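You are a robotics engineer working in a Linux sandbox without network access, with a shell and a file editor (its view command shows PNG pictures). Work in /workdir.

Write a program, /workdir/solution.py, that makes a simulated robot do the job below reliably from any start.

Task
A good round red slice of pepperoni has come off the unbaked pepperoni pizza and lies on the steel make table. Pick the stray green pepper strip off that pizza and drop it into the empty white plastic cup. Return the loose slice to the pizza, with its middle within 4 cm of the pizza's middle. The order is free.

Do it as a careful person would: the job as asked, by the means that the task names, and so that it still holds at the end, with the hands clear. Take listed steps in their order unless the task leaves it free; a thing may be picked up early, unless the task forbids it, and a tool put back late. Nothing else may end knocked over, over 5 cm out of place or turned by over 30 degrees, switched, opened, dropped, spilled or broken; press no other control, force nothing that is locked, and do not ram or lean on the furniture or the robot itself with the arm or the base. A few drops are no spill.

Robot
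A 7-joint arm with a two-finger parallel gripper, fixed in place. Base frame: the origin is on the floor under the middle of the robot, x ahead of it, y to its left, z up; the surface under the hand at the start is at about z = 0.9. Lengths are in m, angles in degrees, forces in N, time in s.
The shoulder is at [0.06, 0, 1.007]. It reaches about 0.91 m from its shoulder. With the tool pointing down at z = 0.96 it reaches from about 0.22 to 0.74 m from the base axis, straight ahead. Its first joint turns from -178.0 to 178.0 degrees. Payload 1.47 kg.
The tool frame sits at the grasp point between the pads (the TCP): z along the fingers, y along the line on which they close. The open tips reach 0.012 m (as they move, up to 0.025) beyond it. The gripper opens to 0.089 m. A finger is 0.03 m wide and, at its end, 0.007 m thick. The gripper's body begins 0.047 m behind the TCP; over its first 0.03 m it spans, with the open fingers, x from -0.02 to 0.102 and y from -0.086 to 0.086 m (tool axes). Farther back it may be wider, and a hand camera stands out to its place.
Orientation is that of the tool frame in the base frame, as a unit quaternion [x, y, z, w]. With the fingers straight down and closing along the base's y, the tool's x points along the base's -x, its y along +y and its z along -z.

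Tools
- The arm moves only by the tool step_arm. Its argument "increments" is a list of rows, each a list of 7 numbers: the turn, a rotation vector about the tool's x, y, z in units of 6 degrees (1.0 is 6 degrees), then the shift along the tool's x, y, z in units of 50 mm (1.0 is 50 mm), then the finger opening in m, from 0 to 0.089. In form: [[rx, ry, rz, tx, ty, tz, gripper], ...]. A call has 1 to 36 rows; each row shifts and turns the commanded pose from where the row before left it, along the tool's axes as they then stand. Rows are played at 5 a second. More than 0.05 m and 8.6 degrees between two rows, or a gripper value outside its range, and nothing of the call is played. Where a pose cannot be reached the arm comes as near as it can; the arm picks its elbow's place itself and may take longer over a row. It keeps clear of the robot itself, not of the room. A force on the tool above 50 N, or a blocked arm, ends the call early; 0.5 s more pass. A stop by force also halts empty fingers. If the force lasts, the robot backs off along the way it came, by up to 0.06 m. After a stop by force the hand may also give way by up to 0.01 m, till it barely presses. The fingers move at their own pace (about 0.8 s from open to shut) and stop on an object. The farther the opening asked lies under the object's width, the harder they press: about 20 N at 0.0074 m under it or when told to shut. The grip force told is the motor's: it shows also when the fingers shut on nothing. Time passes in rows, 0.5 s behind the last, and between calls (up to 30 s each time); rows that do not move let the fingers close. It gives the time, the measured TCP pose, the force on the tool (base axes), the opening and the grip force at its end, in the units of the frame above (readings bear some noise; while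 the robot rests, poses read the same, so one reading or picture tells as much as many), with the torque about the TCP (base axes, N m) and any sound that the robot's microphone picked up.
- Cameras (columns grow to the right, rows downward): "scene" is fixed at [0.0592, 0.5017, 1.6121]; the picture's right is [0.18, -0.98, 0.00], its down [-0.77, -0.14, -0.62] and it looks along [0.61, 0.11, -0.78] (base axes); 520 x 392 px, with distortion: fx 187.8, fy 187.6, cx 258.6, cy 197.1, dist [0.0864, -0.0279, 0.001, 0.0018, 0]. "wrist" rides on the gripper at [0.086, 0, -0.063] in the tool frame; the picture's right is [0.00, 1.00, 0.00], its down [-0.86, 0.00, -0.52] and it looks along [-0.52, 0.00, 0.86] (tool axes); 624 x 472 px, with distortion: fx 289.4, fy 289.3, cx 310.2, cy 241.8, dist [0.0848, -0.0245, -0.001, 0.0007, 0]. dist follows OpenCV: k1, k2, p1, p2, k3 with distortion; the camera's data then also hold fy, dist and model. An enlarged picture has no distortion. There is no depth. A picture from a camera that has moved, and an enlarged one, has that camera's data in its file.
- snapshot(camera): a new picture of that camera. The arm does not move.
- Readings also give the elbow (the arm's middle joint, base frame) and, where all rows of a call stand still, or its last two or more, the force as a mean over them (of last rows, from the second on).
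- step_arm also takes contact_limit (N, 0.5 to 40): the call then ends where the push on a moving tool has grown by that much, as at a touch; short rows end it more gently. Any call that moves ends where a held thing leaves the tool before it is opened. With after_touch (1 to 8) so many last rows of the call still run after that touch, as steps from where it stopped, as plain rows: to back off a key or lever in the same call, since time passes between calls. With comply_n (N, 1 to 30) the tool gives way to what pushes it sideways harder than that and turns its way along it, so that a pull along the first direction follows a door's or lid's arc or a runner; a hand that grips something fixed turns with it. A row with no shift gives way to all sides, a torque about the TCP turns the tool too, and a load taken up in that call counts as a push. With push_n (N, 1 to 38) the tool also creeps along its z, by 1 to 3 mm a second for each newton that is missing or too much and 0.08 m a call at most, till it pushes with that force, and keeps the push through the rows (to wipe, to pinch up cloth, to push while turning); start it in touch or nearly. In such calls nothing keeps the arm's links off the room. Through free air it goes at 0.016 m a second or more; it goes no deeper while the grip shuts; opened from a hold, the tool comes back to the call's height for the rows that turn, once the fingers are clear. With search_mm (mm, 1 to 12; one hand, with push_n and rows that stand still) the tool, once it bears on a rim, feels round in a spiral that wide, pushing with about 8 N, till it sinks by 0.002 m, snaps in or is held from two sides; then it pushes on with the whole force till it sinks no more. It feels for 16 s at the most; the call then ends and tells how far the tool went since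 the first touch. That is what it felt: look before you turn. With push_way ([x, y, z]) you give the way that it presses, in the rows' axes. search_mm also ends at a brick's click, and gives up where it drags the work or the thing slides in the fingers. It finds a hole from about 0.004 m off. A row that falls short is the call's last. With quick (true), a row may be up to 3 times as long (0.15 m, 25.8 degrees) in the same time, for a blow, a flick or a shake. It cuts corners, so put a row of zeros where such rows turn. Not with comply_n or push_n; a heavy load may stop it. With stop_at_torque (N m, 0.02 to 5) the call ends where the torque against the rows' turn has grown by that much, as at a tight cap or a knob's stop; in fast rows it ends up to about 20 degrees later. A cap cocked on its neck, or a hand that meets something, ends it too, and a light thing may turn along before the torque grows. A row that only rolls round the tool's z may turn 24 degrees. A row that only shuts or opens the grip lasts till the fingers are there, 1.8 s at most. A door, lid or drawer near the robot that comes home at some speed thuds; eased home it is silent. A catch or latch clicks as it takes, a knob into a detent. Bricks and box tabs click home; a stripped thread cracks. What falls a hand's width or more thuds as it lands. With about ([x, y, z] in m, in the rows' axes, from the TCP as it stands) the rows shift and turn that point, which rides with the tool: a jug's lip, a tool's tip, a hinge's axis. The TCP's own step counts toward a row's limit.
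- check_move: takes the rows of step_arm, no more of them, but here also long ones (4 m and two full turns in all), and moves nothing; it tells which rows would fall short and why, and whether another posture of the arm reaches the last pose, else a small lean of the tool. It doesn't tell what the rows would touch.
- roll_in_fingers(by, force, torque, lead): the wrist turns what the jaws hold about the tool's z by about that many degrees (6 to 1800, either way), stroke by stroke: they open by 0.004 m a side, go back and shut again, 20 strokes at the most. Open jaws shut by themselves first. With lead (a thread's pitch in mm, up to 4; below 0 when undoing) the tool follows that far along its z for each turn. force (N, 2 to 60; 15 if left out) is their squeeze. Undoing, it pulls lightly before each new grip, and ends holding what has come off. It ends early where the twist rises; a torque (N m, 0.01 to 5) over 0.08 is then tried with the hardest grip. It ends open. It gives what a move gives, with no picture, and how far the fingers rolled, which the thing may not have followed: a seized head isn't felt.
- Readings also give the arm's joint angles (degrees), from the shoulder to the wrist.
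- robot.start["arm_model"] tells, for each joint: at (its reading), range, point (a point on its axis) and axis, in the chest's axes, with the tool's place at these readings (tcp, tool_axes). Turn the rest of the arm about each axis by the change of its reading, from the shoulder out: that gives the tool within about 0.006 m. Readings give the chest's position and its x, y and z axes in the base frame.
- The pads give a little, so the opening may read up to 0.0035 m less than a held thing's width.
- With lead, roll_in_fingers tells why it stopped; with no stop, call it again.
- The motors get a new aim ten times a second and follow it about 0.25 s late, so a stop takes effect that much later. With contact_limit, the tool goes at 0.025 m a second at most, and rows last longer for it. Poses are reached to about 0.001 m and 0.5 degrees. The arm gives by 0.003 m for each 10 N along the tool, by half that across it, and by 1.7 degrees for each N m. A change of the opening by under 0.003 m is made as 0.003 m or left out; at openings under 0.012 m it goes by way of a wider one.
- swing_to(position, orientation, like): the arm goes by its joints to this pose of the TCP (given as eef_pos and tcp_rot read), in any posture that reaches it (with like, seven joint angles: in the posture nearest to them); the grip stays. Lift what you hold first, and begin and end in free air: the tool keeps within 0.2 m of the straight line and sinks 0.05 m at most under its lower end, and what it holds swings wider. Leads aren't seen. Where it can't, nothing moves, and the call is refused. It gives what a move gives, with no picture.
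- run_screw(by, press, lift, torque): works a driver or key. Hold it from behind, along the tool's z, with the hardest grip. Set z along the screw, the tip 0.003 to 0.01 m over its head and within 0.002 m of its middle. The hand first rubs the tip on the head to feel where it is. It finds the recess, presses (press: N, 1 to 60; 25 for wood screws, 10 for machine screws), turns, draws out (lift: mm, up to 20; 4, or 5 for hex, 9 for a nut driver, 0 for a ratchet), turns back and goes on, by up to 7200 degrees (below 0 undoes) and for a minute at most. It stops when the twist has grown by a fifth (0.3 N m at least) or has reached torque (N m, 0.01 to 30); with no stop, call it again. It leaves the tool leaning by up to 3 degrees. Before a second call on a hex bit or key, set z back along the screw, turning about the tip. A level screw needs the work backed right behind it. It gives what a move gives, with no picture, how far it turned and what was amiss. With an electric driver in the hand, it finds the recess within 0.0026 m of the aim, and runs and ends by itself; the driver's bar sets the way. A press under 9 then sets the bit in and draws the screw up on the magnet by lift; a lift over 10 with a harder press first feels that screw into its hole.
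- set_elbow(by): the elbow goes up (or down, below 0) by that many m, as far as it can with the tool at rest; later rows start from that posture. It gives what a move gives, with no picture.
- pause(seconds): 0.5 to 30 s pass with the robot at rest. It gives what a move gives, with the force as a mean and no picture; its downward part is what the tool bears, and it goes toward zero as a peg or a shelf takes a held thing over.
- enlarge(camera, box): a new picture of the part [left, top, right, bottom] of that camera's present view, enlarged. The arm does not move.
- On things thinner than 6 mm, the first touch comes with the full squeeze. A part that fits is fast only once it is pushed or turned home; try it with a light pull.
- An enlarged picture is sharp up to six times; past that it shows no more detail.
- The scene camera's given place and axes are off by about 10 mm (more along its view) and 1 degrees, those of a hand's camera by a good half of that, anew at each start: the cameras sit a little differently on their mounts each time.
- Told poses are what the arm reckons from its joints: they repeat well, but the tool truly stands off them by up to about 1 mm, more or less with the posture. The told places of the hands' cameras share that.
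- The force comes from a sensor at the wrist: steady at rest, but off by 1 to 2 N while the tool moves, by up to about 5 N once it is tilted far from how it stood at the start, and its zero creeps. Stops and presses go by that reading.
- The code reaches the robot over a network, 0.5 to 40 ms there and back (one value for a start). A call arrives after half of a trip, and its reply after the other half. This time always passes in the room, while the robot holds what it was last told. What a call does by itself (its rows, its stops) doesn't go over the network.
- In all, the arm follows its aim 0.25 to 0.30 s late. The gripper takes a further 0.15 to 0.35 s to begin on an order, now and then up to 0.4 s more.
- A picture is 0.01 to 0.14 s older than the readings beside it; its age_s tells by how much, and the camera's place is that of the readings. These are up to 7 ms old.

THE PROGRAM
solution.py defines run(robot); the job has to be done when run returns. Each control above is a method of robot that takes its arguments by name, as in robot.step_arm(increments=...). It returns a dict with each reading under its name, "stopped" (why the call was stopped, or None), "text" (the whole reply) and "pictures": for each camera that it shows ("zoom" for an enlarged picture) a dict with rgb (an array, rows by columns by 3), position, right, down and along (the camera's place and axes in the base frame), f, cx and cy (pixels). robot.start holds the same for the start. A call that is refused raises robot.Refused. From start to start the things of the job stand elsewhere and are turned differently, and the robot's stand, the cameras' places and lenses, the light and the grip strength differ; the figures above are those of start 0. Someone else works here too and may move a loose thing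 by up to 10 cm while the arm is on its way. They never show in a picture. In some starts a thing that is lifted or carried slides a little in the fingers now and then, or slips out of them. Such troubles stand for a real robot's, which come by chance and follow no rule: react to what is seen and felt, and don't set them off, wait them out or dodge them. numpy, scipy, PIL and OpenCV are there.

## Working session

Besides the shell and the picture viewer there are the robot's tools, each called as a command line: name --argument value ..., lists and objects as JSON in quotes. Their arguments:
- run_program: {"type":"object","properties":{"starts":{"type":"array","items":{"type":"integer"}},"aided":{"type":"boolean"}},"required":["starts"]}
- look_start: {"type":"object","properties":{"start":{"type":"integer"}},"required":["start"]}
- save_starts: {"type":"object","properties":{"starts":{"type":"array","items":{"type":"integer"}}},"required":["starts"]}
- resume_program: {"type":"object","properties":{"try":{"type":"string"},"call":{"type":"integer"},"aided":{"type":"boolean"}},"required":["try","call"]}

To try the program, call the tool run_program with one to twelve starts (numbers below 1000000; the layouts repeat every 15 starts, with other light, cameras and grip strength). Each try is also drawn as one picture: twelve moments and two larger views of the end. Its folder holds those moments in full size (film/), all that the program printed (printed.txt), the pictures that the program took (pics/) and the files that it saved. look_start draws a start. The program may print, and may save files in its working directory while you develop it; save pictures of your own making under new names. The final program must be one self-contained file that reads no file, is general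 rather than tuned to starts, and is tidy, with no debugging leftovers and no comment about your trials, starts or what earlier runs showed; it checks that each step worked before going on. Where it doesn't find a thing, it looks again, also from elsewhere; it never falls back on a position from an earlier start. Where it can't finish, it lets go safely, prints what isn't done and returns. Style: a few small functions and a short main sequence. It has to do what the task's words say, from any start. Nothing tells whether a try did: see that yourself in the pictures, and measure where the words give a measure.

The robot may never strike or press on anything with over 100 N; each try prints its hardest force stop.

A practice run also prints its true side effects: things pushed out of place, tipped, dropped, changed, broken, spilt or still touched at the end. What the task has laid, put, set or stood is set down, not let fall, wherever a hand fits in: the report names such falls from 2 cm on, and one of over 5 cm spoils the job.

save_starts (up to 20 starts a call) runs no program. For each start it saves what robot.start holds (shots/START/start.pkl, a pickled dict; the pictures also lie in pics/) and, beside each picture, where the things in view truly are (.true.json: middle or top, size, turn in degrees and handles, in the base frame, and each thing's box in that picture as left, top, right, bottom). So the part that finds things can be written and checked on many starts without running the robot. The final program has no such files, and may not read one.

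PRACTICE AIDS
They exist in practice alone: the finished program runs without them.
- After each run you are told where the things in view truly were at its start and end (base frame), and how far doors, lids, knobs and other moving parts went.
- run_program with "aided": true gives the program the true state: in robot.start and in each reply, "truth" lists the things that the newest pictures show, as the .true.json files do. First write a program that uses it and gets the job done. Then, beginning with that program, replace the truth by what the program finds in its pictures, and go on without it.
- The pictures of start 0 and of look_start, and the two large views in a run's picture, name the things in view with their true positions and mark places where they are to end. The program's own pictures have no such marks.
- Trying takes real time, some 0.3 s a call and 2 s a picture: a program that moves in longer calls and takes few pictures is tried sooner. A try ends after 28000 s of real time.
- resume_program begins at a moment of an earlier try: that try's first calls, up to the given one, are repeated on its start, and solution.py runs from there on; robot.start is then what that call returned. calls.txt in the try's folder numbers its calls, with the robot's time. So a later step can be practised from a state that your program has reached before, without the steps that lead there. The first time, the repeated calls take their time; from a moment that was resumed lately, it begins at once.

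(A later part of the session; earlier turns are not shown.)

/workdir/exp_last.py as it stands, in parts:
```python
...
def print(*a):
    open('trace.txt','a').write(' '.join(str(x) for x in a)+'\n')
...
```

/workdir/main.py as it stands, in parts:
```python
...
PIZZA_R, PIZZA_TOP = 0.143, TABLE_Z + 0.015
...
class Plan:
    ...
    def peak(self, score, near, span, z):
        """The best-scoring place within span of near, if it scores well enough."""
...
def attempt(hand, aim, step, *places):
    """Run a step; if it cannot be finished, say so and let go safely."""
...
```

```bash
cd /workdir && cat exp_last.py | head -70; for d in runs/00[1-9]* runs/01[01]*; do echo == $d; head -c 900 $d/printed.txt; done 2>/dev/null | cut -c1-170 | head -90
```

```text
import json
import numpy as np
from scipy.spatial.transform import Rotation as Rot
np.set_printoptions(precision=4,suppress=True)
TABLE_Z=0.9
def print(*a):
    open('trace.txt','a').write(' '.join(str(x) for x in a)+'\n')
def tip_reach(gap):
    return float(np.interp(gap,[0.02,0.03,0.04,0.05,0.06,0.07,0.089],[0.0254,0.025,0.0243,0.0231,0.0214,0.0192,0.0125]))
def wrap(a): return (a+180)%360-180
class Hand:
    def __init__(s,robot):
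        s.robot,s.now=robot,robot.start
        s.shoulder=np.array(robot.start['chest position'])+robot.start['arm_model']['point'][0]
        s.gap=0.089; s.twist=s.now['joint angles'][6]; s.sync(); s.log=[]
    def azimuth(s,p): return np.degrees(np.arctan2(p[1]-s.shoulder[1],p[0]-s.shoulder[0]))
    def frame(s,p,twist,lean): return Rot.from_euler('ZYXZ'[:3],[s.azimuth(p),-lean,180],degrees=True)*Rot.from_euler('z',twist,degrees=True)
    def sync(s):
        s.pos,s.rot=np.array(s.now['eef_pos']),Rot.from_quat(s.now['tcp_rot'])
        z=Rot.from_euler('z',-s.azimuth(s.pos),degrees=True).apply(s.rot.apply([0,0,1]))
        s.lean=np.degrees(np.arctan2(z[0],-z[2]))
        t=np.degrees((s.frame(s.pos,0,s.lean).inv()*s.rot).as_rotvec()[2])
        s.twist+=wrap(t-s.twist)
    def lean_for(s,p):
        d,h=np.hypot(*(p[:2]-s.shoulder[:2])),p[2]-s.shoulder[2]
        for t in np.radians(np.arange(0,61)):
            if np.hypot(d-0.247*np.sin(t)-0.076*np.cos(t),h+0.247*np.cos(t)-0.076*np.sin(t))<0.62: break
        return np.degrees(t)
    def go(s,p,twist=None,lean=None,gap=None,step=0.035,**k):
        p=np.array(p,float)
        twist=s.twist if twist is None else twist
        lean=s.lean_for(p) if lean is None else lean
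        if gap is not None: s.gap=gap
        a=np.array([*s.pos,s.twist,s.lean]);b=np.array([*p,twist,lean])
        turn=np.hypot(abs(twist-s.twist-wrap(s.azimuth(p)-s.azimuth(s.pos))),abs(lean-s.lean))
        n=int(np.ceil(max(np.linalg.norm(p-s.pos)/step,turn/6,1)))
        rows=[]
        for q in np.linspace(a,b,n+1)[1:]:
            R=s.frame(q[:3],q[3],q[4])
            rows.append([*((s.rot.inv()*R).as_rotvec(degrees=True)/6).tolist(),*(s.rot.inv().apply(q[:3]-s.pos)/0.05).tolist(),s.gap])
            s.pos,s.rot=q[:3],R
        s.twist,s.lean=twist,lean
        for i in range(0,n,36):
            s.now=l=s.robot.step_arm(increments=rows[i:i+36],**k)
            if l['stopped']: s.sync(); break
        print('go',p,round(twist),round(lean),'->',l['eef_pos'],'t',l['clock'],'F',l['force'],'gap',l['finger_gap'],l['gripper_force'],(l['stopped'] or '')[:90],l['joint angles'])
        print('    T',[(t['name'][:8],t['centre']) for t in l['truth'] if t['name'] in ('green pepper strip','pepperoni slice','cheese cup','unbaked pepperoni pizza')])
        return l['stopped']
    def snap(s,tag,cam='wrist'):
        r=s.robot.snapshot(camera=cam)
        s.T={t['name']:t for t in r['truth']}|{k:v for k,v in getattr(s,'T',{}).items() if k not in [t['name'] for t in r['truth']]}
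        s.log.append(dict(tag=tag,cam=cam,pos=s.now['eef_pos'],rot=s.now['tcp_rot'],gap=s.now['finger_gap'],clock=s.now['clock'],truth=r['truth']))
        json.dump(s.log,open('log.json','w'))
        print(tag,[(k[:8],s.T[k]['centre'],s.T[k].get('tilt')) for k in ('green pepper strip','pepperoni slice','cheese cup','unbaked pepperoni pizza') if k in s.T], list(r.keys()) if len(s.log)==1 else '')
    def c(s,n): return np.array(s.T[n]['centre'])
    def over(s,xy,z):
        d=np.array(xy[:2])-s.shoulder[:2]; d/=np.linalg.norm(d)
        s.go([*(np.array(xy[:2])-0.03*d),z],0,31)

def run(robot):
    h=Hand(robot); h.T={t['name']:t for t in robot.start['truth']}
    SL,CUP='pepperoni slice','cheese cup'
    def sl(): return np.array([t for t in h.now['truth'] if t['name']==SL][0]['centre'])
    s0=sl(); d=s0-h.c(CUP); tw=np.clip(wrap(h.azimuth(s0)-np.degrees(np.arctan2(d[1],d[0]))),-150,150)
    h.go([*s0[:2],1.1],tw,0)
    res=[]
    def rd(): return [h.now['finger_gap']*1000,h.now['gripper_force'],h.now['force'][2],*h.now['moment'][:2]]
    for i in range(6):
      for up in (0.0012,0.0,-0.0012):
       for ask in (0.0415,0.040):
== runs/002_start0
[{'name': 'green pepper strip', 'centre': [0.301, 0.428, 0.916], 'size': [0.058, 0.017, 0.008], 'yaw': -51.0, 'tilt': 0, 'foot_top_z': [0.912, 0.92]}, {'name': 'cheese cu
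go [0.428 0.274 1.   ] -> [0.4286, 0.2736, 1.0007] t 2.0 F [0.2, 0.3, 0.6] gap 0.0887 0.1 None [38.0, -3.2, -1.3, 115.0, -0.3, 68.1, -102.9]
clock: 2.0
eef_pos: [0.4286, 0.== runs/003_start0
go [0.2919 0.476  1.1   ] 0 31 -> [0.2926, 0.4762, 1.1002] t 4.8 F [0.1, -0.1, 0.3] gap 0.0887 0.1  [32.9, -14.4, 28.3, 120.4, 11.4, 41.5, -7.9]
pizza [('green pe', [0.301, 0.428, 0.916], 0), ('pepperon', [0.488, 0.194, 0.901], 0), ('cheese c', [0.653, 0.349, 0.945], 0), ('unbaked ', [0.305, 0.503, 0.909], 0)] ['s
go [0.6271 0.3338 1.1   ] 0 31 -> [0.6282, 0.3327, 1.1004] t 7.7 F [0.3, 0.5, -0.7] gap 0.0887 0.2  [16.9, 13.0, 15.2, 91.6, -5.2, 44.8, 3.2]
cup [('green pe', [0.301, 0.428, 0.916], 0), ('pepperon', [0.488, 0.194, 0.901], 0), ('cheese c', [0.653, 0.349, 0.945], 0), ('unbaked ', [0.305, 0.503, 0.909], 0)] 
go [0.301 0.428 1.08 ] -68 0 -> [0.3017, 0.4283, 1.0798] t 12.0 F [0.5, -0.1, 0.6] gap 0.0887 0.1  [28.8, 3.1, 32.8, 95.4, -1.7, 82.0, -66.9]
go [0.301 0.428 0.99 ] -68 0 -> [0.3013, 0.4281, 0.9897] t 13.2 F [0.0, 0.2, 0.1] gap 0.== runs/004_start1
== runs/004_start10
== runs/004_start11
== runs/004_start13
== runs/004_start16
== runs/004_start2
== runs/004_start3
== runs/004_start4
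== runs/004_start6
== runs/004_start7
== runs/005_start1
== runs/005_start4
== runs/005_start7
== runs/006_start2
== runs/006_start4
== runs/007_start1
== runs/007_start4
== runs/008_start1
== runs/008_start4
== runs/009_start1
== runs/009_start4
== runs/010_start1
== runs/010_start2
== runs/010_start4
== runs/011_start1
== runs/011_start2
== runs/011_start4
```

```bash
cd /workdir && wc -l main.py && cat main.py | sed -n 1,340p
```

```text
649 main.py
"""Put the stray pepper strip into the cup, and the loose pepperoni slice back on the pizza."""
from collections import namedtuple
from itertools import product

import cv2
import numpy as np
from scipy import ndimage
from scipy.spatial.transform import Rotation as Rot

TABLE_Z = 0.9
PIZZA_R, PIZZA_TOP = 0.143, TABLE_Z + 0.015
CUP_R, CUP_TOP = 0.05, TABLE_Z + 0.09
SLICE_R = 0.022
CLEAR_Z = CUP_TOP + 0.04                        # fingertip height that clears the cup
VIEW_Z, SURVEY_Z = TABLE_Z + 0.2, TABLE_Z + 0.33
VIEW_LEAN = 31                                  # at this lean the hand camera looks straight down
OPEN = 0.089
CORNER = 25                                     # at this tilt only a corner of each fingertip comes down
OPEN_TIP = np.array([0.012, 0.0475, 0.0125])    # the edge of an open fingertip that the hand camera sees
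LIKELY, SURE = 0.38, 0.65                       # scores for a guess and for a confirmed find
FRONT = 100                                     # the arm is free to swing this far to either side
TWISTS = range(-160, 161, 10)
TRIES = 14

Find = namedtuple("Find", "at score yaw", defaults=[1.0, 0.0])
Grasp = namedtuple("Grasp", "twist tilt shift gap cost")


class Stuck(Exception):
    """A step of the job cannot be done."""


def wrap(angle):
    return (angle + 180) % 360 - 180


def distance(a, b):
    return np.linalg.norm(np.asarray(a)[..., :2] - np.asarray(b)[:2], axis=-1)


def heading(origin, point):
    return np.degrees(np.arctan2(point[1] - origin[1], point[0] - origin[0]))


def above(point, z):
    return np.array([point[0], point[1], z])


# ---------------------------------------------------------------- cameras

def axes(cam):
    return np.array([cam["right"], cam["down"], cam["along"]], float)


def project(cam, points):
    """Pixel columns and rows of points in the base frame."""
    x, y, depth = np.moveaxis((points - cam["position"]) @ axes(cam).T, -1, 0)
    x, y = x / np.maximum(depth, 1e-3), y / np.maximum(depth, 1e-3)
    k1, k2, p1, p2, _ = cam["dist"]
    r2 = x * x + y * y
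    bend = 1 + k1 * r2 + k2 * r2 * r2
    u = cam["cx"] + cam["f"] * (x * bend + 2 * p1 * x * y + p2 * (r2 + 2 * x * x))
    v = cam["cy"] + cam["fy"] * (y * bend + 2 * p2 * x * y + p1 * (r2 + 2 * y * y))
    return np.where(r2 < 3, u, -9), v


def sight_line(cam, u, v):
    """The unit direction in which a pixel looks."""
    lens = np.array([[cam["f"], 0, cam["cx"]], [0, cam["fy"], cam["cy"]], [0, 0, 1]])
    ray = np.append(cv2.undistortPoints(np.float32([[[u, v]]]), lens, np.array(cam["dist"], float)), 1)
    return ray @ axes(cam) / np.linalg.norm(ray)


def log_colour(cam):
    return np.log(cv2.GaussianBlur(cam["rgb"].astype(np.float32), (0, 0), 0.8) + 8)


def colour_cast(cam):
    """The tint that a camera gives to grey things."""
    logs = log_colour(cam).reshape(-1, 3)
    tints = (logs - logs[:, 1:2])[(logs[:, 1] > 4) & (logs[:, 1] < 5.4)]
    cast = np.zeros(3, np.float32)
    for spread in (0.3, 0.15, 0.08):
        near = np.abs(tints - cast).max(axis=1) < spread
        if near.any():
            cast = np.median(tints[near], axis=0)
    return cast


def mount_error(cam, tcp, rot):
    """How far the hand camera is off its told place (tool axes), from where it sees the open fingertips."""
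    dark = cv2.GaussianBlur(cam["rgb"], (0, 0), 1).max(axis=2) < 45
    labels = ndimage.label(ndimage.binary_opening(dark, np.ones((7, 7))))[0]
    across, offsets = [], []
    for side in (-1, 1):
        tip = tcp + rot.apply(OPEN_TIP * [1, side, 1])
        left, top = np.int32(project(cam, tip)) - [65, 45]
        window = labels[top:top + 115, left:left + 130]
        finger = window == np.bincount(window.ravel(), minlength=2)[1:].argmax() + 1
        row = finger[:-4].any(axis=1).argmax()
        columns = np.flatnonzero(finger[row + 4])
        if row == 0 or not 15 < len(columns) < 45:
            return None
        ray = sight_line(cam, left + columns.mean(), top + row)
        across.append(np.eye(3) - np.outer(ray, ray))
        offsets.append(across[-1] @ (tip - cam["position"]))
    error = np.linalg.solve(sum(across), sum(offsets))
    misfit = np.linalg.norm(across[0] @ error - offsets[0])
    return rot.inv().apply(error) if misfit < 0.003 and np.linalg.norm(error) < 0.03 else None


class Plan:
    """A picture redrawn as a square map of the level plane at height z, sorted by colour."""

    def __init__(self, cam, centre, half, z):
        self.res = max(0.001, half / 250)
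        steps = np.arange(-round(half / self.res), round(half / self.res) + 1) * self.res
        self.xy = np.stack(np.meshgrid(centre[0] + steps, centre[1] + steps, indexing="ij"), axis=-1)
        u, v = np.float32(project(cam, np.dstack([self.xy, np.full(self.xy.shape[:2], z)])))
        logs = cv2.remap(log_colour(cam) - cam["cast"], u, v, cv2.INTER_LINEAR, borderMode=cv2.BORDER_REPLICATE)
        rows, columns = cam["rgb"].shape[:2]
        self.inside = (u >= 0) & (u < columns - 1) & (v >= 0) & (v < rows - 1)
        self.light = logs[..., 1]
        r, b = logs[..., 0] - self.light, logs[..., 2] - self.light
        self.greenness = -(r + b) / 2
        self.lit = self.inside & (logs.max(axis=2) > 3.85)
        self.red = self.inside & (r + 0.6 * b > 0.2) & (self.lit | (r > 0.35))
        self.green = self.inside & (r < -0.17) & (b < -0.15)
        self.dough = self.lit & (b < -0.09) & (r > -0.06) & (r < 0.6) & ~self.red
        self.grey = self.lit & (np.abs(r) < 0.15) & (np.abs(b) < 0.15)

    def offsets(self, radius):
        """A square kernel's cells as complex offsets from its middle."""
        steps = np.arange(-int(radius / self.res) - 1, int(radius / self.res) + 2) * self.res
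        return steps[:, None] + 1j * steps

    def share(self, mask, inner, outer):
        """For every place, the mean of mask over a ring around it."""
        radius = np.abs(self.offsets(outer))
        ring = (radius >= inner) & (radius <= outer)
        return correlate(mask, ring / ring.sum())

    def sign(self, mask):
        """1 where mask holds, -1 where something else shows, 0 where nothing is seen."""
        return np.float32(mask) - (self.lit & ~mask)

    def peak(self, score, near, span, z):
        """The best-scoring place within span of near, if it scores well enough."""
        score = score * (distance(self.xy, near) < span)
        best = np.unravel_index(score.argmax(), score.shape)
        if score[best] < LIKELY:
            return None
        summit = (score > score[best] - 0.01) & (distance(self.xy, self.xy[best]) < 0.03)
        return Find(above(self.xy[summit].mean(axis=0), z), score[best])


def correlate(image, kernel):
    return cv2.filter2D(np.float32(image), -1, np.float32(kernel), borderType=cv2.BORDER_CONSTANT)


# ---------------------------------------------------------------- finding things

def find_pizza(cam, near, span):
    """A disc of dough of the pizza's size with red on it."""
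    plan = Plan(cam, near, span + PIZZA_R + 0.03, PIZZA_TOP)
    food = plan.sign(plan.dough | plan.red)
    outline = plan.share(food, PIZZA_R - 0.025, PIZZA_R) - plan.share(food, PIZZA_R, PIZZA_R + 0.025)
    seen, red, dough = (plan.share(mask, 0, 0.12) for mask in (plan.lit, plan.red, plan.dough))
    topped = (red > 0.1 * seen) & (dough > 0.4 * seen) & (red + dough > 0.85 * seen) & (seen > 0.4)
    return plan.peak(0.6 * outline * topped, near, span, PIZZA_TOP)


def find_cup(cam, near, span):
    """A white circular rim at the cup's height, with no filling in it and no spot of glare."""
    plan = Plan(cam, near, span + CUP_R + 0.02, CUP_TOP)
    light = cv2.GaussianBlur(plan.light, (0, 0), 1)
    slope = np.gradient(light, axis=0) + 1j * np.gradient(light, axis=1)
    edges = slope ** 2 / (np.abs(slope) ** 2 + (8 * plan.res) ** 2) * plan.inside
    offsets = plan.offsets(CUP_R + 0.006)
    ring = np.exp(-((np.abs(offsets) - CUP_R + 0.001) / 0.002) ** 2)
    ring = ring / ring.sum() * np.exp(2j * np.angle(offsets))
    rim = correlate(edges.real, ring.real) + correlate(edges.imag, ring.imag)
    white = plan.share(plan.grey, CUP_R - 0.006, CUP_R - 0.001)
    filled = plan.share(plan.lit & ~plan.grey & ~plan.green, 0, CUP_R - 0.004)
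    lit_light = plan.light * plan.lit
    inner, outer = (plan.share(lit_light, *band) / (plan.share(plan.lit, *band) + 1e-3)
                    for band in ((0, CUP_R - 0.02), (CUP_R - 0.006, CUP_R - 0.001)))
    score = rim / np.maximum(white, 0.7) - 2 * np.maximum(inner - outer - 0.08, 0)
    return plan.peak(score * (white > 0.5) * (filled < 0.15), near, span, CUP_TOP)


def find_bare_slice(cam, near, span):
    """A red disc of the slice's size that lies on the bare steel."""
    plan = Plan(cam, near, span + 0.05, TABLE_Z + 0.003)
    red, dough = (plan.share(mask, SLICE_R + 0.01, SLICE_R + 0.025) for mask in (plan.red, plan.dough))
    disc = plan.share(plan.sign(plan.red), 0, SLICE_R)
    return plan.peak(disc * (red < 0.1) * (dough < 0.45), near, span, TABLE_Z)


def find_strip(cam, near, span):
    """A thin green thing of the strip's length, with its direction and the height of what it lies on."""
    plan = Plan(cam, near, span + 0.04, min(near[2], PIZZA_TOP) + 0.004)
    labels, count = ndimage.label(ndimage.binary_opening(plan.green, np.ones([round(0.003 / plan.res)] * 2)))
    found = []
    for label in range(1, count + 1):
        cells = np.float32(plan.xy[labels == label])
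        centre, size, angle = cv2.minAreaRect(cells)
        thin = len(cells) * plan.res ** 2 < 0.013 * max(size) and min(size) < 0.028
        if thin and 0.04 < max(size) < 0.085 and distance(centre, near) < span:
            on_pizza = (plan.dough | plan.red)[distance(plan.xy, centre) < 0.03].mean() > 0.35
            found.append(Find(above(centre, PIZZA_TOP if on_pizza else TABLE_Z), yaw=angle + 90 * (size[1] > size[0])))
    return min(found, key=lambda strip: distance(strip.at, near), default=None)


def strip_in_cup(cam, cup):
    plan = Plan(cam, cup, CUP_R, TABLE_Z + 0.008)
    floor = cv2.GaussianBlur(plan.greenness, (0, 0), 1.5)[distance(plan.xy, cup) < CUP_R - 0.008]
    return np.percentile(floor, 98) - np.median(floor) > 0.1


def crust(pizza):
    """The square millimetres along the pizza's edge."""
    cells = np.mgrid[-PIZZA_R:PIZZA_R:0.001, -PIZZA_R:PIZZA_R:0.001].reshape(2, -1).T
    return pizza[:2] + cells[np.abs(np.linalg.norm(cells, axis=1) - PIZZA_R + 0.02) < 0.02]


class Toppings:
    """The pattern of the pizza's own pepperoni: it tells the pizza's middle in a close view, and a slice added to it."""

    def __init__(self, cam, centre):
        plan, pattern = self.chart(cam, centre)
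        self.pattern = pattern * (distance(plan.xy, centre) < PIZZA_R - 0.01)
        self.centre = centre

    @staticmethod
    def chart(cam, centre):
        plan = Plan(cam, centre, 0.2, PIZZA_TOP + 0.002)
        return plan, np.float32(plan.red - 0.3 * plan.dough)

    def match(self, cam, span):
        """The map of a picture, the pattern laid on it where it fits best, and the pizza's middle if it does fit."""
        plan, image = self.chart(cam, self.centre)
        middle, allowed = len(image) // 2, distance(plan.xy, self.centre) < span

        def fit(angle):
            turned = cv2.warpAffine(self.pattern, cv2.getRotationMatrix2D((middle, middle), angle, 1), image.shape)
            return correlate(image, turned) * allowed, turned

        score, turned = max(map(fit, range(-44, 45, 2)), key=lambda result: result[0].max())
        best = np.unravel_index(score.argmax(), score.shape)
        known = ndimage.shift(turned, np.subtract(best, middle), order=0)
        likeness = score[best] / (np.linalg.norm(known[plan.lit]) * np.linalg.norm(image[known != 0]) + 1e-6)
        return plan, known, above(plan.xy[best], PIZZA_TOP) if likeness > SURE else None

    def find_added(self, cam, near, span):
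        """A lone red patch on or against the pizza that is no part of the pattern, with the height at which it rests."""
        plan, known, centre = self.match(cam, 0.02)
        if centre is None:
            return None
        new, out = ndimage.binary_opening(plan.red & (known < 0.3), iterations=2), distance(plan.xy, centre)
        added, disc = plan.share(new, 0, SLICE_R), plan.share(plan.sign(plan.red), 0, SLICE_R)
        floor = plan.share(plan.red & (out > PIZZA_R), SLICE_R + 0.008, SLICE_R + 0.025)
        possible = (added > 0.15) & (out < PIZZA_R + 0.03) & (floor < 0.06)
        seen = plan.peak((1 + added + disc / 2) / 2.4 * possible, near, span + 0.015, PIZZA_TOP + 0.002)
        if seen is None:
            return None
        ray = seen.at - cam["position"]
        place = seen.at + ray / ray[2] * (min(near[2], PIZZA_TOP) - PIZZA_TOP)
        rest = np.interp(distance(place, centre), [PIZZA_R, PIZZA_R + 0.024], [PIZZA_TOP, TABLE_Z])
        return Find(above(place, rest), seen.score)

    def raised(self, cam, place):
        """The square millimetres of the pizza that stand higher than a slice lying at place."""
        plan, known, centre = self.match(cam, 0.02)
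        if centre is None or place[2] < PIZZA_TOP:
            return crust(self.centre)
        return plan.xy[ndimage.binary_opening(known > 0.5, iterations=6)]

    def find_slice(self, cam, near, span):
        """The loose slice, wherever it lies."""
        bare = find_bare_slice(cam, near, span)
        if bare and distance(bare.at, self.centre) > PIZZA_R + 0.024:
            return bare
        return self.find_added(cam, near, span)


# ---------------------------------------------------------------- the hand

def tips(tilt):
    """The lowest point between the half-shut fingertips, in the tool frame."""
    return np.array([-0.012 * tilt / CORNER, 0, 0.024])


class Hand:
    """Steers the fingertips by place and three angles: twist about the fingers, lean of the fingers
    away from the shoulder, and tilt of the fingers toward the hand camera's side."""

    def __init__(self, robot):
        self.robot, self.now = robot, robot.start
        self.shoulder = np.add(self.now["chest position"], self.now["arm_model"]["point"][0])
        self.twist, self.lean, self.tilt, self.gap = self.now["joint angles"][6], 0, 0, OPEN
        self.sync()
        self.home = self.last_touch = self.pos
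        self.casts = {name: colour_cast(cam) for name, cam in self.now["pictures"].items()}
        self.mount_errors = []
        self.first_views = [self.calibrated(self.now, name) for name in self.casts]
        self.view = None

    def sync(self):
        """Take the measured pose as the commanded one."""
        self.rot = Rot.from_quat(self.now["tcp_rot"])
        self.pos = self.now["eef_pos"] + self.rot.apply(tips(self.tilt))

    def frame(self, place, twist, lean=0, tilt=0):
        upright = Rot.from_euler("ZYX", [heading(self.shoulder, place), -lean, 180], degrees=True)
        return upright * Rot.from_euler("ZY", [twist, tilt], degrees=True)

    def reaches(self, place):
        return 0.27 < distance(place, self.shoulder) < 0.88 and abs(heading(self.shoulder, place)) < FRONT

    def least_lean(self, place):
        """The lean that keeps the wrist within the arm's reach."""
        leans = np.radians(np.arange(61))
        out = distance(place, self.shoulder) - 0.271 * np.sin(leans) - 0.076 * np.cos(leans)
        up = place[2] - self.shoulder[2] + 0.271 * np.cos(leans) - 0.076 * np.sin(leans)
        return np.maximum(np.hypot(out, up), 0.62).argmin()

    def rows_to(self, goal, angles, step):
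        """Rows for a straight move, as many as keep each row's shift and turn small."""
        start = [self.twist, self.lean, self.tilt]
        slack = (self.frame(self.pos, *start).inv() * self.rot).as_rotvec()
        count = int(np.linalg.norm(goal - self.pos) / step) + 1
        while True:
            poses = np.linspace([*self.pos, *start, *slack], [*goal, *angles, 0, 0, 0], count + 1)
            rots = Rot.concatenate([self.frame(pose[:3], *pose[3:6]) * Rot.from_rotvec(pose[6:]) for pose in poses])
            turns = (rots[:-1].inv() * rots[1:]).as_rotvec(degrees=True)
            if np.linalg.norm(turns, axis=1).max() < 7:
                break
            count += 1 + count // 5
        shifts = rots[:-1].inv().apply(np.diff(poses[:, :3] - rots.apply([tips(pose[5]) for pose in poses]), axis=0))
```

```bash
cd /workdir && sed -n 341,700p main.py
```

```text
        self.pos, self.rot, (self.twist, self.lean, self.tilt) = goal, rots[-1], angles
        return np.column_stack([turns / 6, shifts / 0.05, np.full(count, self.gap)]).tolist()

    def play(self, rows, **limits):
        """Run rows, and tell why they ended early, if they did."""
        for first in range(0, len(rows), 36):
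            self.now = self.robot.step_arm(increments=rows[first:first + 36], **limits)
            if self.now["stopped"] or "out of reach" in self.now["text"]:
                self.sync()
                return self.now["stopped"] or "out of reach"
        return None

    def go(self, goal, angles=None, step=0.035, **limits):
        """Move straight to goal; False if something stops the hand or it loses what it holds."""
        angles = angles or (self.twist, self.least_lean(goal), self.tilt)
        for _ in range(TRIES):
            stop = self.play(self.rows_to(goal, angles, step), **limits)
            if not (stop and "left the tool" in stop and self.holding()):
                break
        return not stop

    def rise(self, by, **how):
        return self.go(self.pos + [0, 0, by], (self.twist, self.lean, self.tilt), **how)

    def travel(self, goal, twist=0, lean=None, tilt=0):
        """Go to a place up in the air, rising clear of the cup first."""
        risen = self.pos[2] > CLEAR_Z - 0.005 or self.go(above(self.pos, CLEAR_Z))
        return risen and self.go(goal, (twist, self.least_lean(goal) if lean is None else lean, tilt))

    def touch(self):
        """Sink gently onto the pizza or the steel; True if the fingertips meet something."""
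        self.last_touch = self.pos
        near, past = above(self.pos, PIZZA_TOP + 0.005), above(self.pos, TABLE_Z - 0.008)
        return not (self.go(near, contact_limit=3) and self.go(past, step=0.0005, contact_limit=2))

    def grip(self, gap):
        if gap != self.gap:
            self.gap = gap
            self.play([[0, 0, 0, 0, 0, 0, gap]])

    def release(self):
        self.grip(min(self.now["finger_gap"] + 0.012, OPEN))

    def holding(self):
        return self.gap < 2 * SLICE_R and self.now["gripper_force"] > 0.3

    def calibrated(self, reply, camera):
        """A picture with its colour cast, and with the hand camera's place put right."""
        cam = dict(reply["pictures"][camera], cast=self.casts[camera])
        if camera == "wrist":
            rot = Rot.from_quat(self.now["tcp_rot"])
            error = mount_error(cam, self.now["eef_pos"], rot) if self.gap == OPEN else None
            if error is not None:
                self.mount_errors.append(error)
            if self.mount_errors:
                cam["position"] = cam["position"] + rot.apply(np.median(self.mount_errors, axis=0))
        return cam

    def look(self, camera="wrist"):
        self.view = self.calibrated(self.robot.snapshot(camera=camera), camera)
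        return self.view

    def look_down(self, place):
        """A picture from straight above a place, or from as near to that as the arm reaches."""
        reach = distance(place, self.shoulder)
        stand = self.shoulder + (place - self.shoulder) * np.clip(reach - 0.03, 0.34, 0.745) / reach
        self.travel(above(stand, VIEW_Z), lean=VIEW_LEAN)
        if not self.holding():
            self.grip(OPEN)
        return self.look()

    def surveys(self, around):
        """Sets of wide views: the first ones, then new ones from high up on both sides of a place."""
        yield self.first_views
        for bearing in np.clip(heading(self.shoulder, around) + np.array([-30, 0, -60, 30]), -FRONT, FRONT):
            out = Rot.from_euler("Z", bearing, degrees=True).apply([0.52, 0, 0])
            self.travel(above(self.shoulder + out, SURVEY_Z), lean=VIEW_LEAN)
            yield [self.look("scene"), self.look("wrist")]


# ---------------------------------------------------------------- the job

def guesses(hand, find, around, hints):
    """Places where a thing may be: the hints, then clear sightings in wide views, then the doubtful ones."""
    yield from hints
    pool = []
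    for views in hand.surveys(around):
        found = [find(cam, around, 0.65) for cam in views]
        pool += [guess for guess in found if guess and hand.reaches(guess.at)]
        pool.sort(key=lambda guess: guess.score)
        while pool and pool[-1].score > SURE:
            yield pool.pop().at
    yield from (guess.at for guess in reversed(pool))


def seek(hand, name, find, around, *hints):
    """Look down on one likely place after another until the thing is seen right under the camera."""
    for guess in guesses(hand, find, around, hints):
        for _ in range(3):
            seen = find(hand.look_down(guess), guess, 0.2)
            if seen is None:
                break
            if distance(seen.at, guess) > 0.04:
                guess = seen.at
            elif seen.score > SURE:
                return seen
            else:
                break
    raise Stuck(f"the {name} was not found")


def clearance(hand, route, cup, twist, tilt=0):
    """The least room between the low hand and the cup along a route, up to what is enough."""
    room, body = 0.02, ([-0.02 - 0.03 * tilt / CORNER, -0.086], [0.102, 0.086])
    for start, end in zip(route, route[1:]):
        for place in np.linspace(start, end, 12):
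            if place[2] < CUP_TOP:
                offset = hand.frame(place, twist).inv().apply(cup - place)[:2]
                room = min(room, distance(offset, np.clip(offset, *body)) - CUP_R)
    return room


def choose_grasp(hand, grasps, route, cup, failed, raised=()):
    """The grasp that spares the cup, keeps the tips off raised places and differs from those that failed here."""
    def cost(grasp):
        turn = hand.frame(route[0], grasp.twist).as_matrix()
        aimed = np.add(route, grasp.shift * turn[:, 0])
        x, y = np.abs((np.reshape(raised, (-1, 2)) - aimed[0, :2]) @ turn[:2, :2]).T
        underfoot = np.sum((x < (0.0065 if grasp.tilt else 0.017)) & (np.abs(y - grasp.gap / 2) < 0.008))
        repeats = sum(distance(place, route[0]) < 0.02 and abs(grasp.twist - tried.twist) < 15
                      and grasp.tilt == tried.tilt for place, tried in failed)
        room = clearance(hand, aimed, cup, grasp.twist, grasp.tilt)
        return room < 0.002, grasp.cost + underfoot + 20 * repeats - 2000 * room

    grasp = min(grasps, key=cost)
    if cost(grasp)[0]:
        raise Stuck("it lies too close to the cup for the hand")
    failed.append((route[0], grasp))
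    return grasp


def straddle(hand, find, thing, grasp):
    """Stand the fingertips down on both sides of a flat thing, after a close look that it is still there."""
    shift = hand.frame(thing.at, grasp.twist).apply([grasp.shift, 0, 0])
    if not hand.travel(above(thing.at + shift, CLEAR_Z), grasp.twist, tilt=grasp.tilt):
        return False
    hand.grip(grasp.gap)
    if not hand.go(thing.at + shift + [0, 0, 0.02], contact_limit=5):
        return False
    seen = find(hand.look(), thing.at, 0.02)
    if seen is None or abs(wrap(2 * (seen.yaw - thing.yaw))) > 50:
        return False
    return hand.go(above(seen.at + shift, hand.pos[2])) and hand.touch()


def set_down(hand):
    """Lay what the fingers hold on whatever is under them, and open them a little."""
    if hand.holding():
        hand.touch()
        hand.rise(0.001)
    hand.release()


def strip_grasps(hand, strip):
    """Grasps across the strip; the askew ones turn it as the fingers shut, or take it by its ends."""
    along = heading(hand.shoulder, strip.at) - strip.yaw
    for end, skew, shift in product((0, 180), range(-75, 91, 15), (0, -0.012, 0.012)):
        twist, gap = wrap(along + end + skew), 0.036 + 0.036 * abs(np.sin(np.radians(skew)))
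        if abs(twist) <= max(TWISTS):
            yield Grasp(twist, 0, shift, gap, skew ** 2 / 60 + abs(twist) / 30 + 800 * abs(shift))


def pick_strip(hand, strip, grasp):
    if not straddle(hand, find_strip, strip, grasp):
        return False
    hand.rise(0.0015 + (grasp.gap - 0.036) / 8)     # the fingertips reach farther as they shut
    hand.grip(0.0133)
    if hand.now["gripper_force"] < 3:               # the strip lies on its narrow side
        hand.grip(0.005)
    return hand.rise(0.02, step=0.01) and hand.holding()


def drop_strip(hand, cup):
    """Carry the strip over the cup, see that the cup is still there, and open the fingers inside it."""
    hand.travel(above(cup, CLEAR_Z))
    if not hand.holding():
        return
    seen = find_cup(hand.look(), cup, 0.15)
    if seen is None or seen.score < 0.5 or distance(seen.at, cup) > 0.02:
        seen = seek(hand, "cup", find_cup, cup, cup)
    if hand.travel(above(seen.at, CLEAR_Z)):
        depth = np.interp(hand.lean, [0, 30], [0.04, 0.015])
        hand.rise(CUP_TOP - depth - CLEAR_Z, contact_limit=3)
        hand.release()
    elif hand.holding():
        raise Stuck("the hand did not get over the cup")


def bin_strip(hand, pizza, cup):
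    """Get the strip into the cup, and tell where the cup then stands."""
    hints, failed = [pizza], []
    for _ in range(TRIES):
        strip = seek(hand, "pepper strip", find_strip, pizza, *hints)
        hints = [strip.at, pizza]
        raised = crust(pizza) if distance(strip.at, pizza) > PIZZA_R else ()
        if pick_strip(hand, strip, choose_grasp(hand, strip_grasps(hand, strip), [strip.at] * 2, cup, failed, raised)):
            drop_strip(hand, cup)
            hints = [hand.pos, (hand.pos + strip.at) / 2] + hints
            cup = seek(hand, "cup", find_cup, pizza, cup).at
            if strip_in_cup(hand.view, cup):
                return cup
    raise Stuck("the pepper strip could not be kept in the fingers")


def plan_route(hand, start, pizza, cup):
    """A low route for the slice, straight or round either side of the cup; over the cup only if none has room."""
    aside = np.cross(pizza - start, [0, 0, 1])
    aside *= 0.17 * np.sign(aside @ (cup - hand.shoulder)) / np.linalg.norm(aside)
    for height, via in ((0.012, []), (0.027, [cup + aside]), (0.012, [cup - aside])):
        route = [above(place, PIZZA_TOP + height) for place in (start, *via, pizza)]
        if max(clearance(hand, route, cup, twist) for twist in TWISTS) > 0.008:
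            return route
    return [route[0], above(start, CLEAR_Z), above(pizza, CLEAR_Z), route[-1]]


def slice_grasps(hand, route):
    """Pinches across the slice, best with the bulky camera side of the hand toward the pizza."""
    start = route[0]
    facing = heading(hand.shoulder, start) - heading(start, route[-1]) if hand.least_lean(start) == 0 else 0
    for twist, (tilt, shift, cost) in product(TWISTS, ((0, 0, 0), (0, -0.007, 6), (0, 0.007, 6), (CORNER, 0, 10))):
        if tilt == 0 or abs(twist) <= 110:
            yield Grasp(twist, tilt, shift, 2 * SLICE_R + 0.008, cost + abs(wrap(twist - facing)) / 30)


def carry_slice(hand, route, toppings):
    """Pinch the slice lightly by its edges and take it to the pizza's middle, as long as it stays in the fingers."""
    hand.grip(2 * SLICE_R - 0.004)
    if not (hand.rise(route[0][2] - hand.pos[2], step=0.005) and hand.holding()):
        return
    for place in route[1:]:
        if not (hand.go(place, step=0.02) and hand.holding()):
            return
    centre = toppings.match(hand.look(), 0.13)[2]
    if centre is not None and distance(centre, hand.pos) > 0.006:
        hand.go(above(centre, hand.pos[2]), step=0.02)


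def cup_in_way(hand, route, cup, earlier):
    """Whether the cup has shifted into the route since an earlier picture of the fixed camera."""
    before, after = find_cup(earlier, cup, 0.06), find_cup(hand.look("scene"), cup, 0.16)
    if not (before and after) or min(before.score, after.score) < 0.6 or distance(before.at, after.at) < 0.02:
        return False
    return clearance(hand, route, cup + after.at - before.at, hand.twist, hand.tilt) < 0.01


def return_slice(hand, pizza, cup):
    """Get the loose slice to the middle of the pizza."""
    toppings, hints, failed = None, [], []
    for _ in range(TRIES):
        pizza = seek(hand, "pizza", find_pizza, pizza, pizza).at
        toppings = toppings or Toppings(hand.view, pizza)
        toppings.centre = pizza
        laid = toppings.find_added(hand.view, pizza, 0.2)
        if laid and distance(laid.at, pizza) < 0.028:
            return
        scene = hand.look("scene")
        loose = seek(hand, "loose slice", toppings.find_slice, pizza, *([laid.at] if laid else []), *hints)
        route = plan_route(hand, loose.at, pizza, cup)
        grasp = choose_grasp(hand, slice_grasps(hand, route), route, cup, failed, toppings.raised(hand.view, loose.at))
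        astride = straddle(hand, toppings.find_slice, loose, grasp)
        if astride and not cup_in_way(hand, route, cup, scene):
            carry_slice(hand, route, toppings)
            set_down(hand)
            hints = [hand.pos, loose.at]
        else:
            cup, hints = seek(hand, "cup", find_cup, pizza, cup).at, [loose.at]
    raise Stuck("the slice could not be kept in the fingers")


def let_go(hand):
    """Put anything still held back where it was taken from, and lift the hand clear."""
    if hand.holding():
        hand.travel(above(hand.last_touch, CLEAR_Z))
    set_down(hand)
    hand.travel(above(hand.pos, VIEW_Z), hand.twist)


def attempt(hand, aim, step, *places):
    """Run a step; if it cannot be finished, say so and let go safely."""
    try:
        return step(hand, *places)
    except (Stuck, hand.robot.Refused) as trouble:
        print(f"Not done: {aim} ({trouble}).")
        let_go(hand)
        return None


def locate(hand):
    pizza = seek(hand, "pizza", find_pizza, hand.home).at
    return pizza, seek(hand, "cup", find_cup, pizza).at


def run(robot):
    hand = Hand(robot)
    places = attempt(hand, "neither the strip nor the slice was moved", locate)
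    if places:
        pizza, cup = places
        moved = attempt(hand, "the pepper strip is not in the cup", bin_strip, pizza, cup)
        attempt(hand, "the slice is not in the middle of the pizza", return_slice, pizza, cup if moved is None else moved)
```

```bash
cd /workdir && awk 'length>120{print FILENAME": "FNR": "length}' main.py; python3 -m pyflakes main.py 2>&1 | head; grep -n "open(\|imwrite\|save\|truth\|start [0-9]" main.py; cp main.py main_v4.py; cp main.py solution.py; python3 -c "import solution; print('ok')"
```

```text
main.py: 228: 121
main.py: 256: 121
main.py: 649: 122
python3.13: No module named pyflakes
ok
```

```bash
cd /workdir && python3 - <<'E'
s=open('main.py').read()
s=s.replace('''"""The pattern of the pizza's own pepperoni: it tells the pizza's middle in a close view, and a slice added to it."""''','''"""The pattern of the pizza's own pepperoni: it tells the pizza's middle in a close view, and an added slice."""''')
s=s.replace('''        seen = plan.peak((1 + added + disc / 2) / 2.4 * possible, near, span + 0.015, PIZZA_TOP + 0.002)''','''        seen = plan.peak((1 + added + disc / 2) / 2.4 * possible, near, span + 0.015, PIZZA_TOP + 0.002)''')
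s=s.replace('''        moved = attempt(hand, "the pepper strip is not in the cup", bin_strip, pizza, cup)
        attempt(hand, "the slice is not in the middle of the pizza", return_slice, pizza, cup if moved is None else moved)''','''        filled_cup = attempt(hand, "the pepper strip is not in the cup", bin_strip, pizza, cup)
        cup = cup if filled_cup is None else filled_cup
        attempt(hand, "the slice is not in the middle of the pizza", return_slice, pizza, cup)''')
open('main.py','w').write(s)
E
awk 'length>120{print FILENAME": "FNR": "$0}' main.py
```

```text
main.py: 256:         """A lone red patch on or against the pizza that is no part of the pattern, with the height at which it rests."""
```

```bash
cd /workdir && sed -i '256s/.*/        """A lone red patch on or against the pizza that is no part of the pattern, with the height it rests at."""/' main.py && awk 'length>120{print FILENAME": "FNR": "$0}' main.py; cp main.py solution.py; python3 -c "import solution; print('ok')"; cat ev.py | head -60; ls runs/030 | head; ls runs/030/* | head -30
```

```text
ok
import sys,glob,re
for d in sorted(glob.glob(f'runs/{sys.argv[1]}_*'),key=lambda s:int(s.split('start')[1].split('_')[0])):
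    t=open(d+'/trace.txt').read().split('\n')
    ic=[l.split()[-1][0] for l in t if l.startswith('strip_in_cup')]
    ps=[l.split()[-1][0] for l in t if l.startswith('pick_strip')]
    st=[l.split()[-1][0] for l in t if l.startswith('straddle')]
    print(d[5:],'pick',''.join(ps),'incup',''.join(ic),'straddle',''.join(st),'carries',sum(l.startswith('carry_slice') for l in t),'nones',sum(l.endswith('None') and l.startswith('find') for l in t),'left',sum('left the tool' in l for l in t),open(d+'/printed.txt').read().strip()[-200:])ls: cannot access 'runs/030': No such file or directory
ls: cannot access 'runs/030/*': No such file or directory
```

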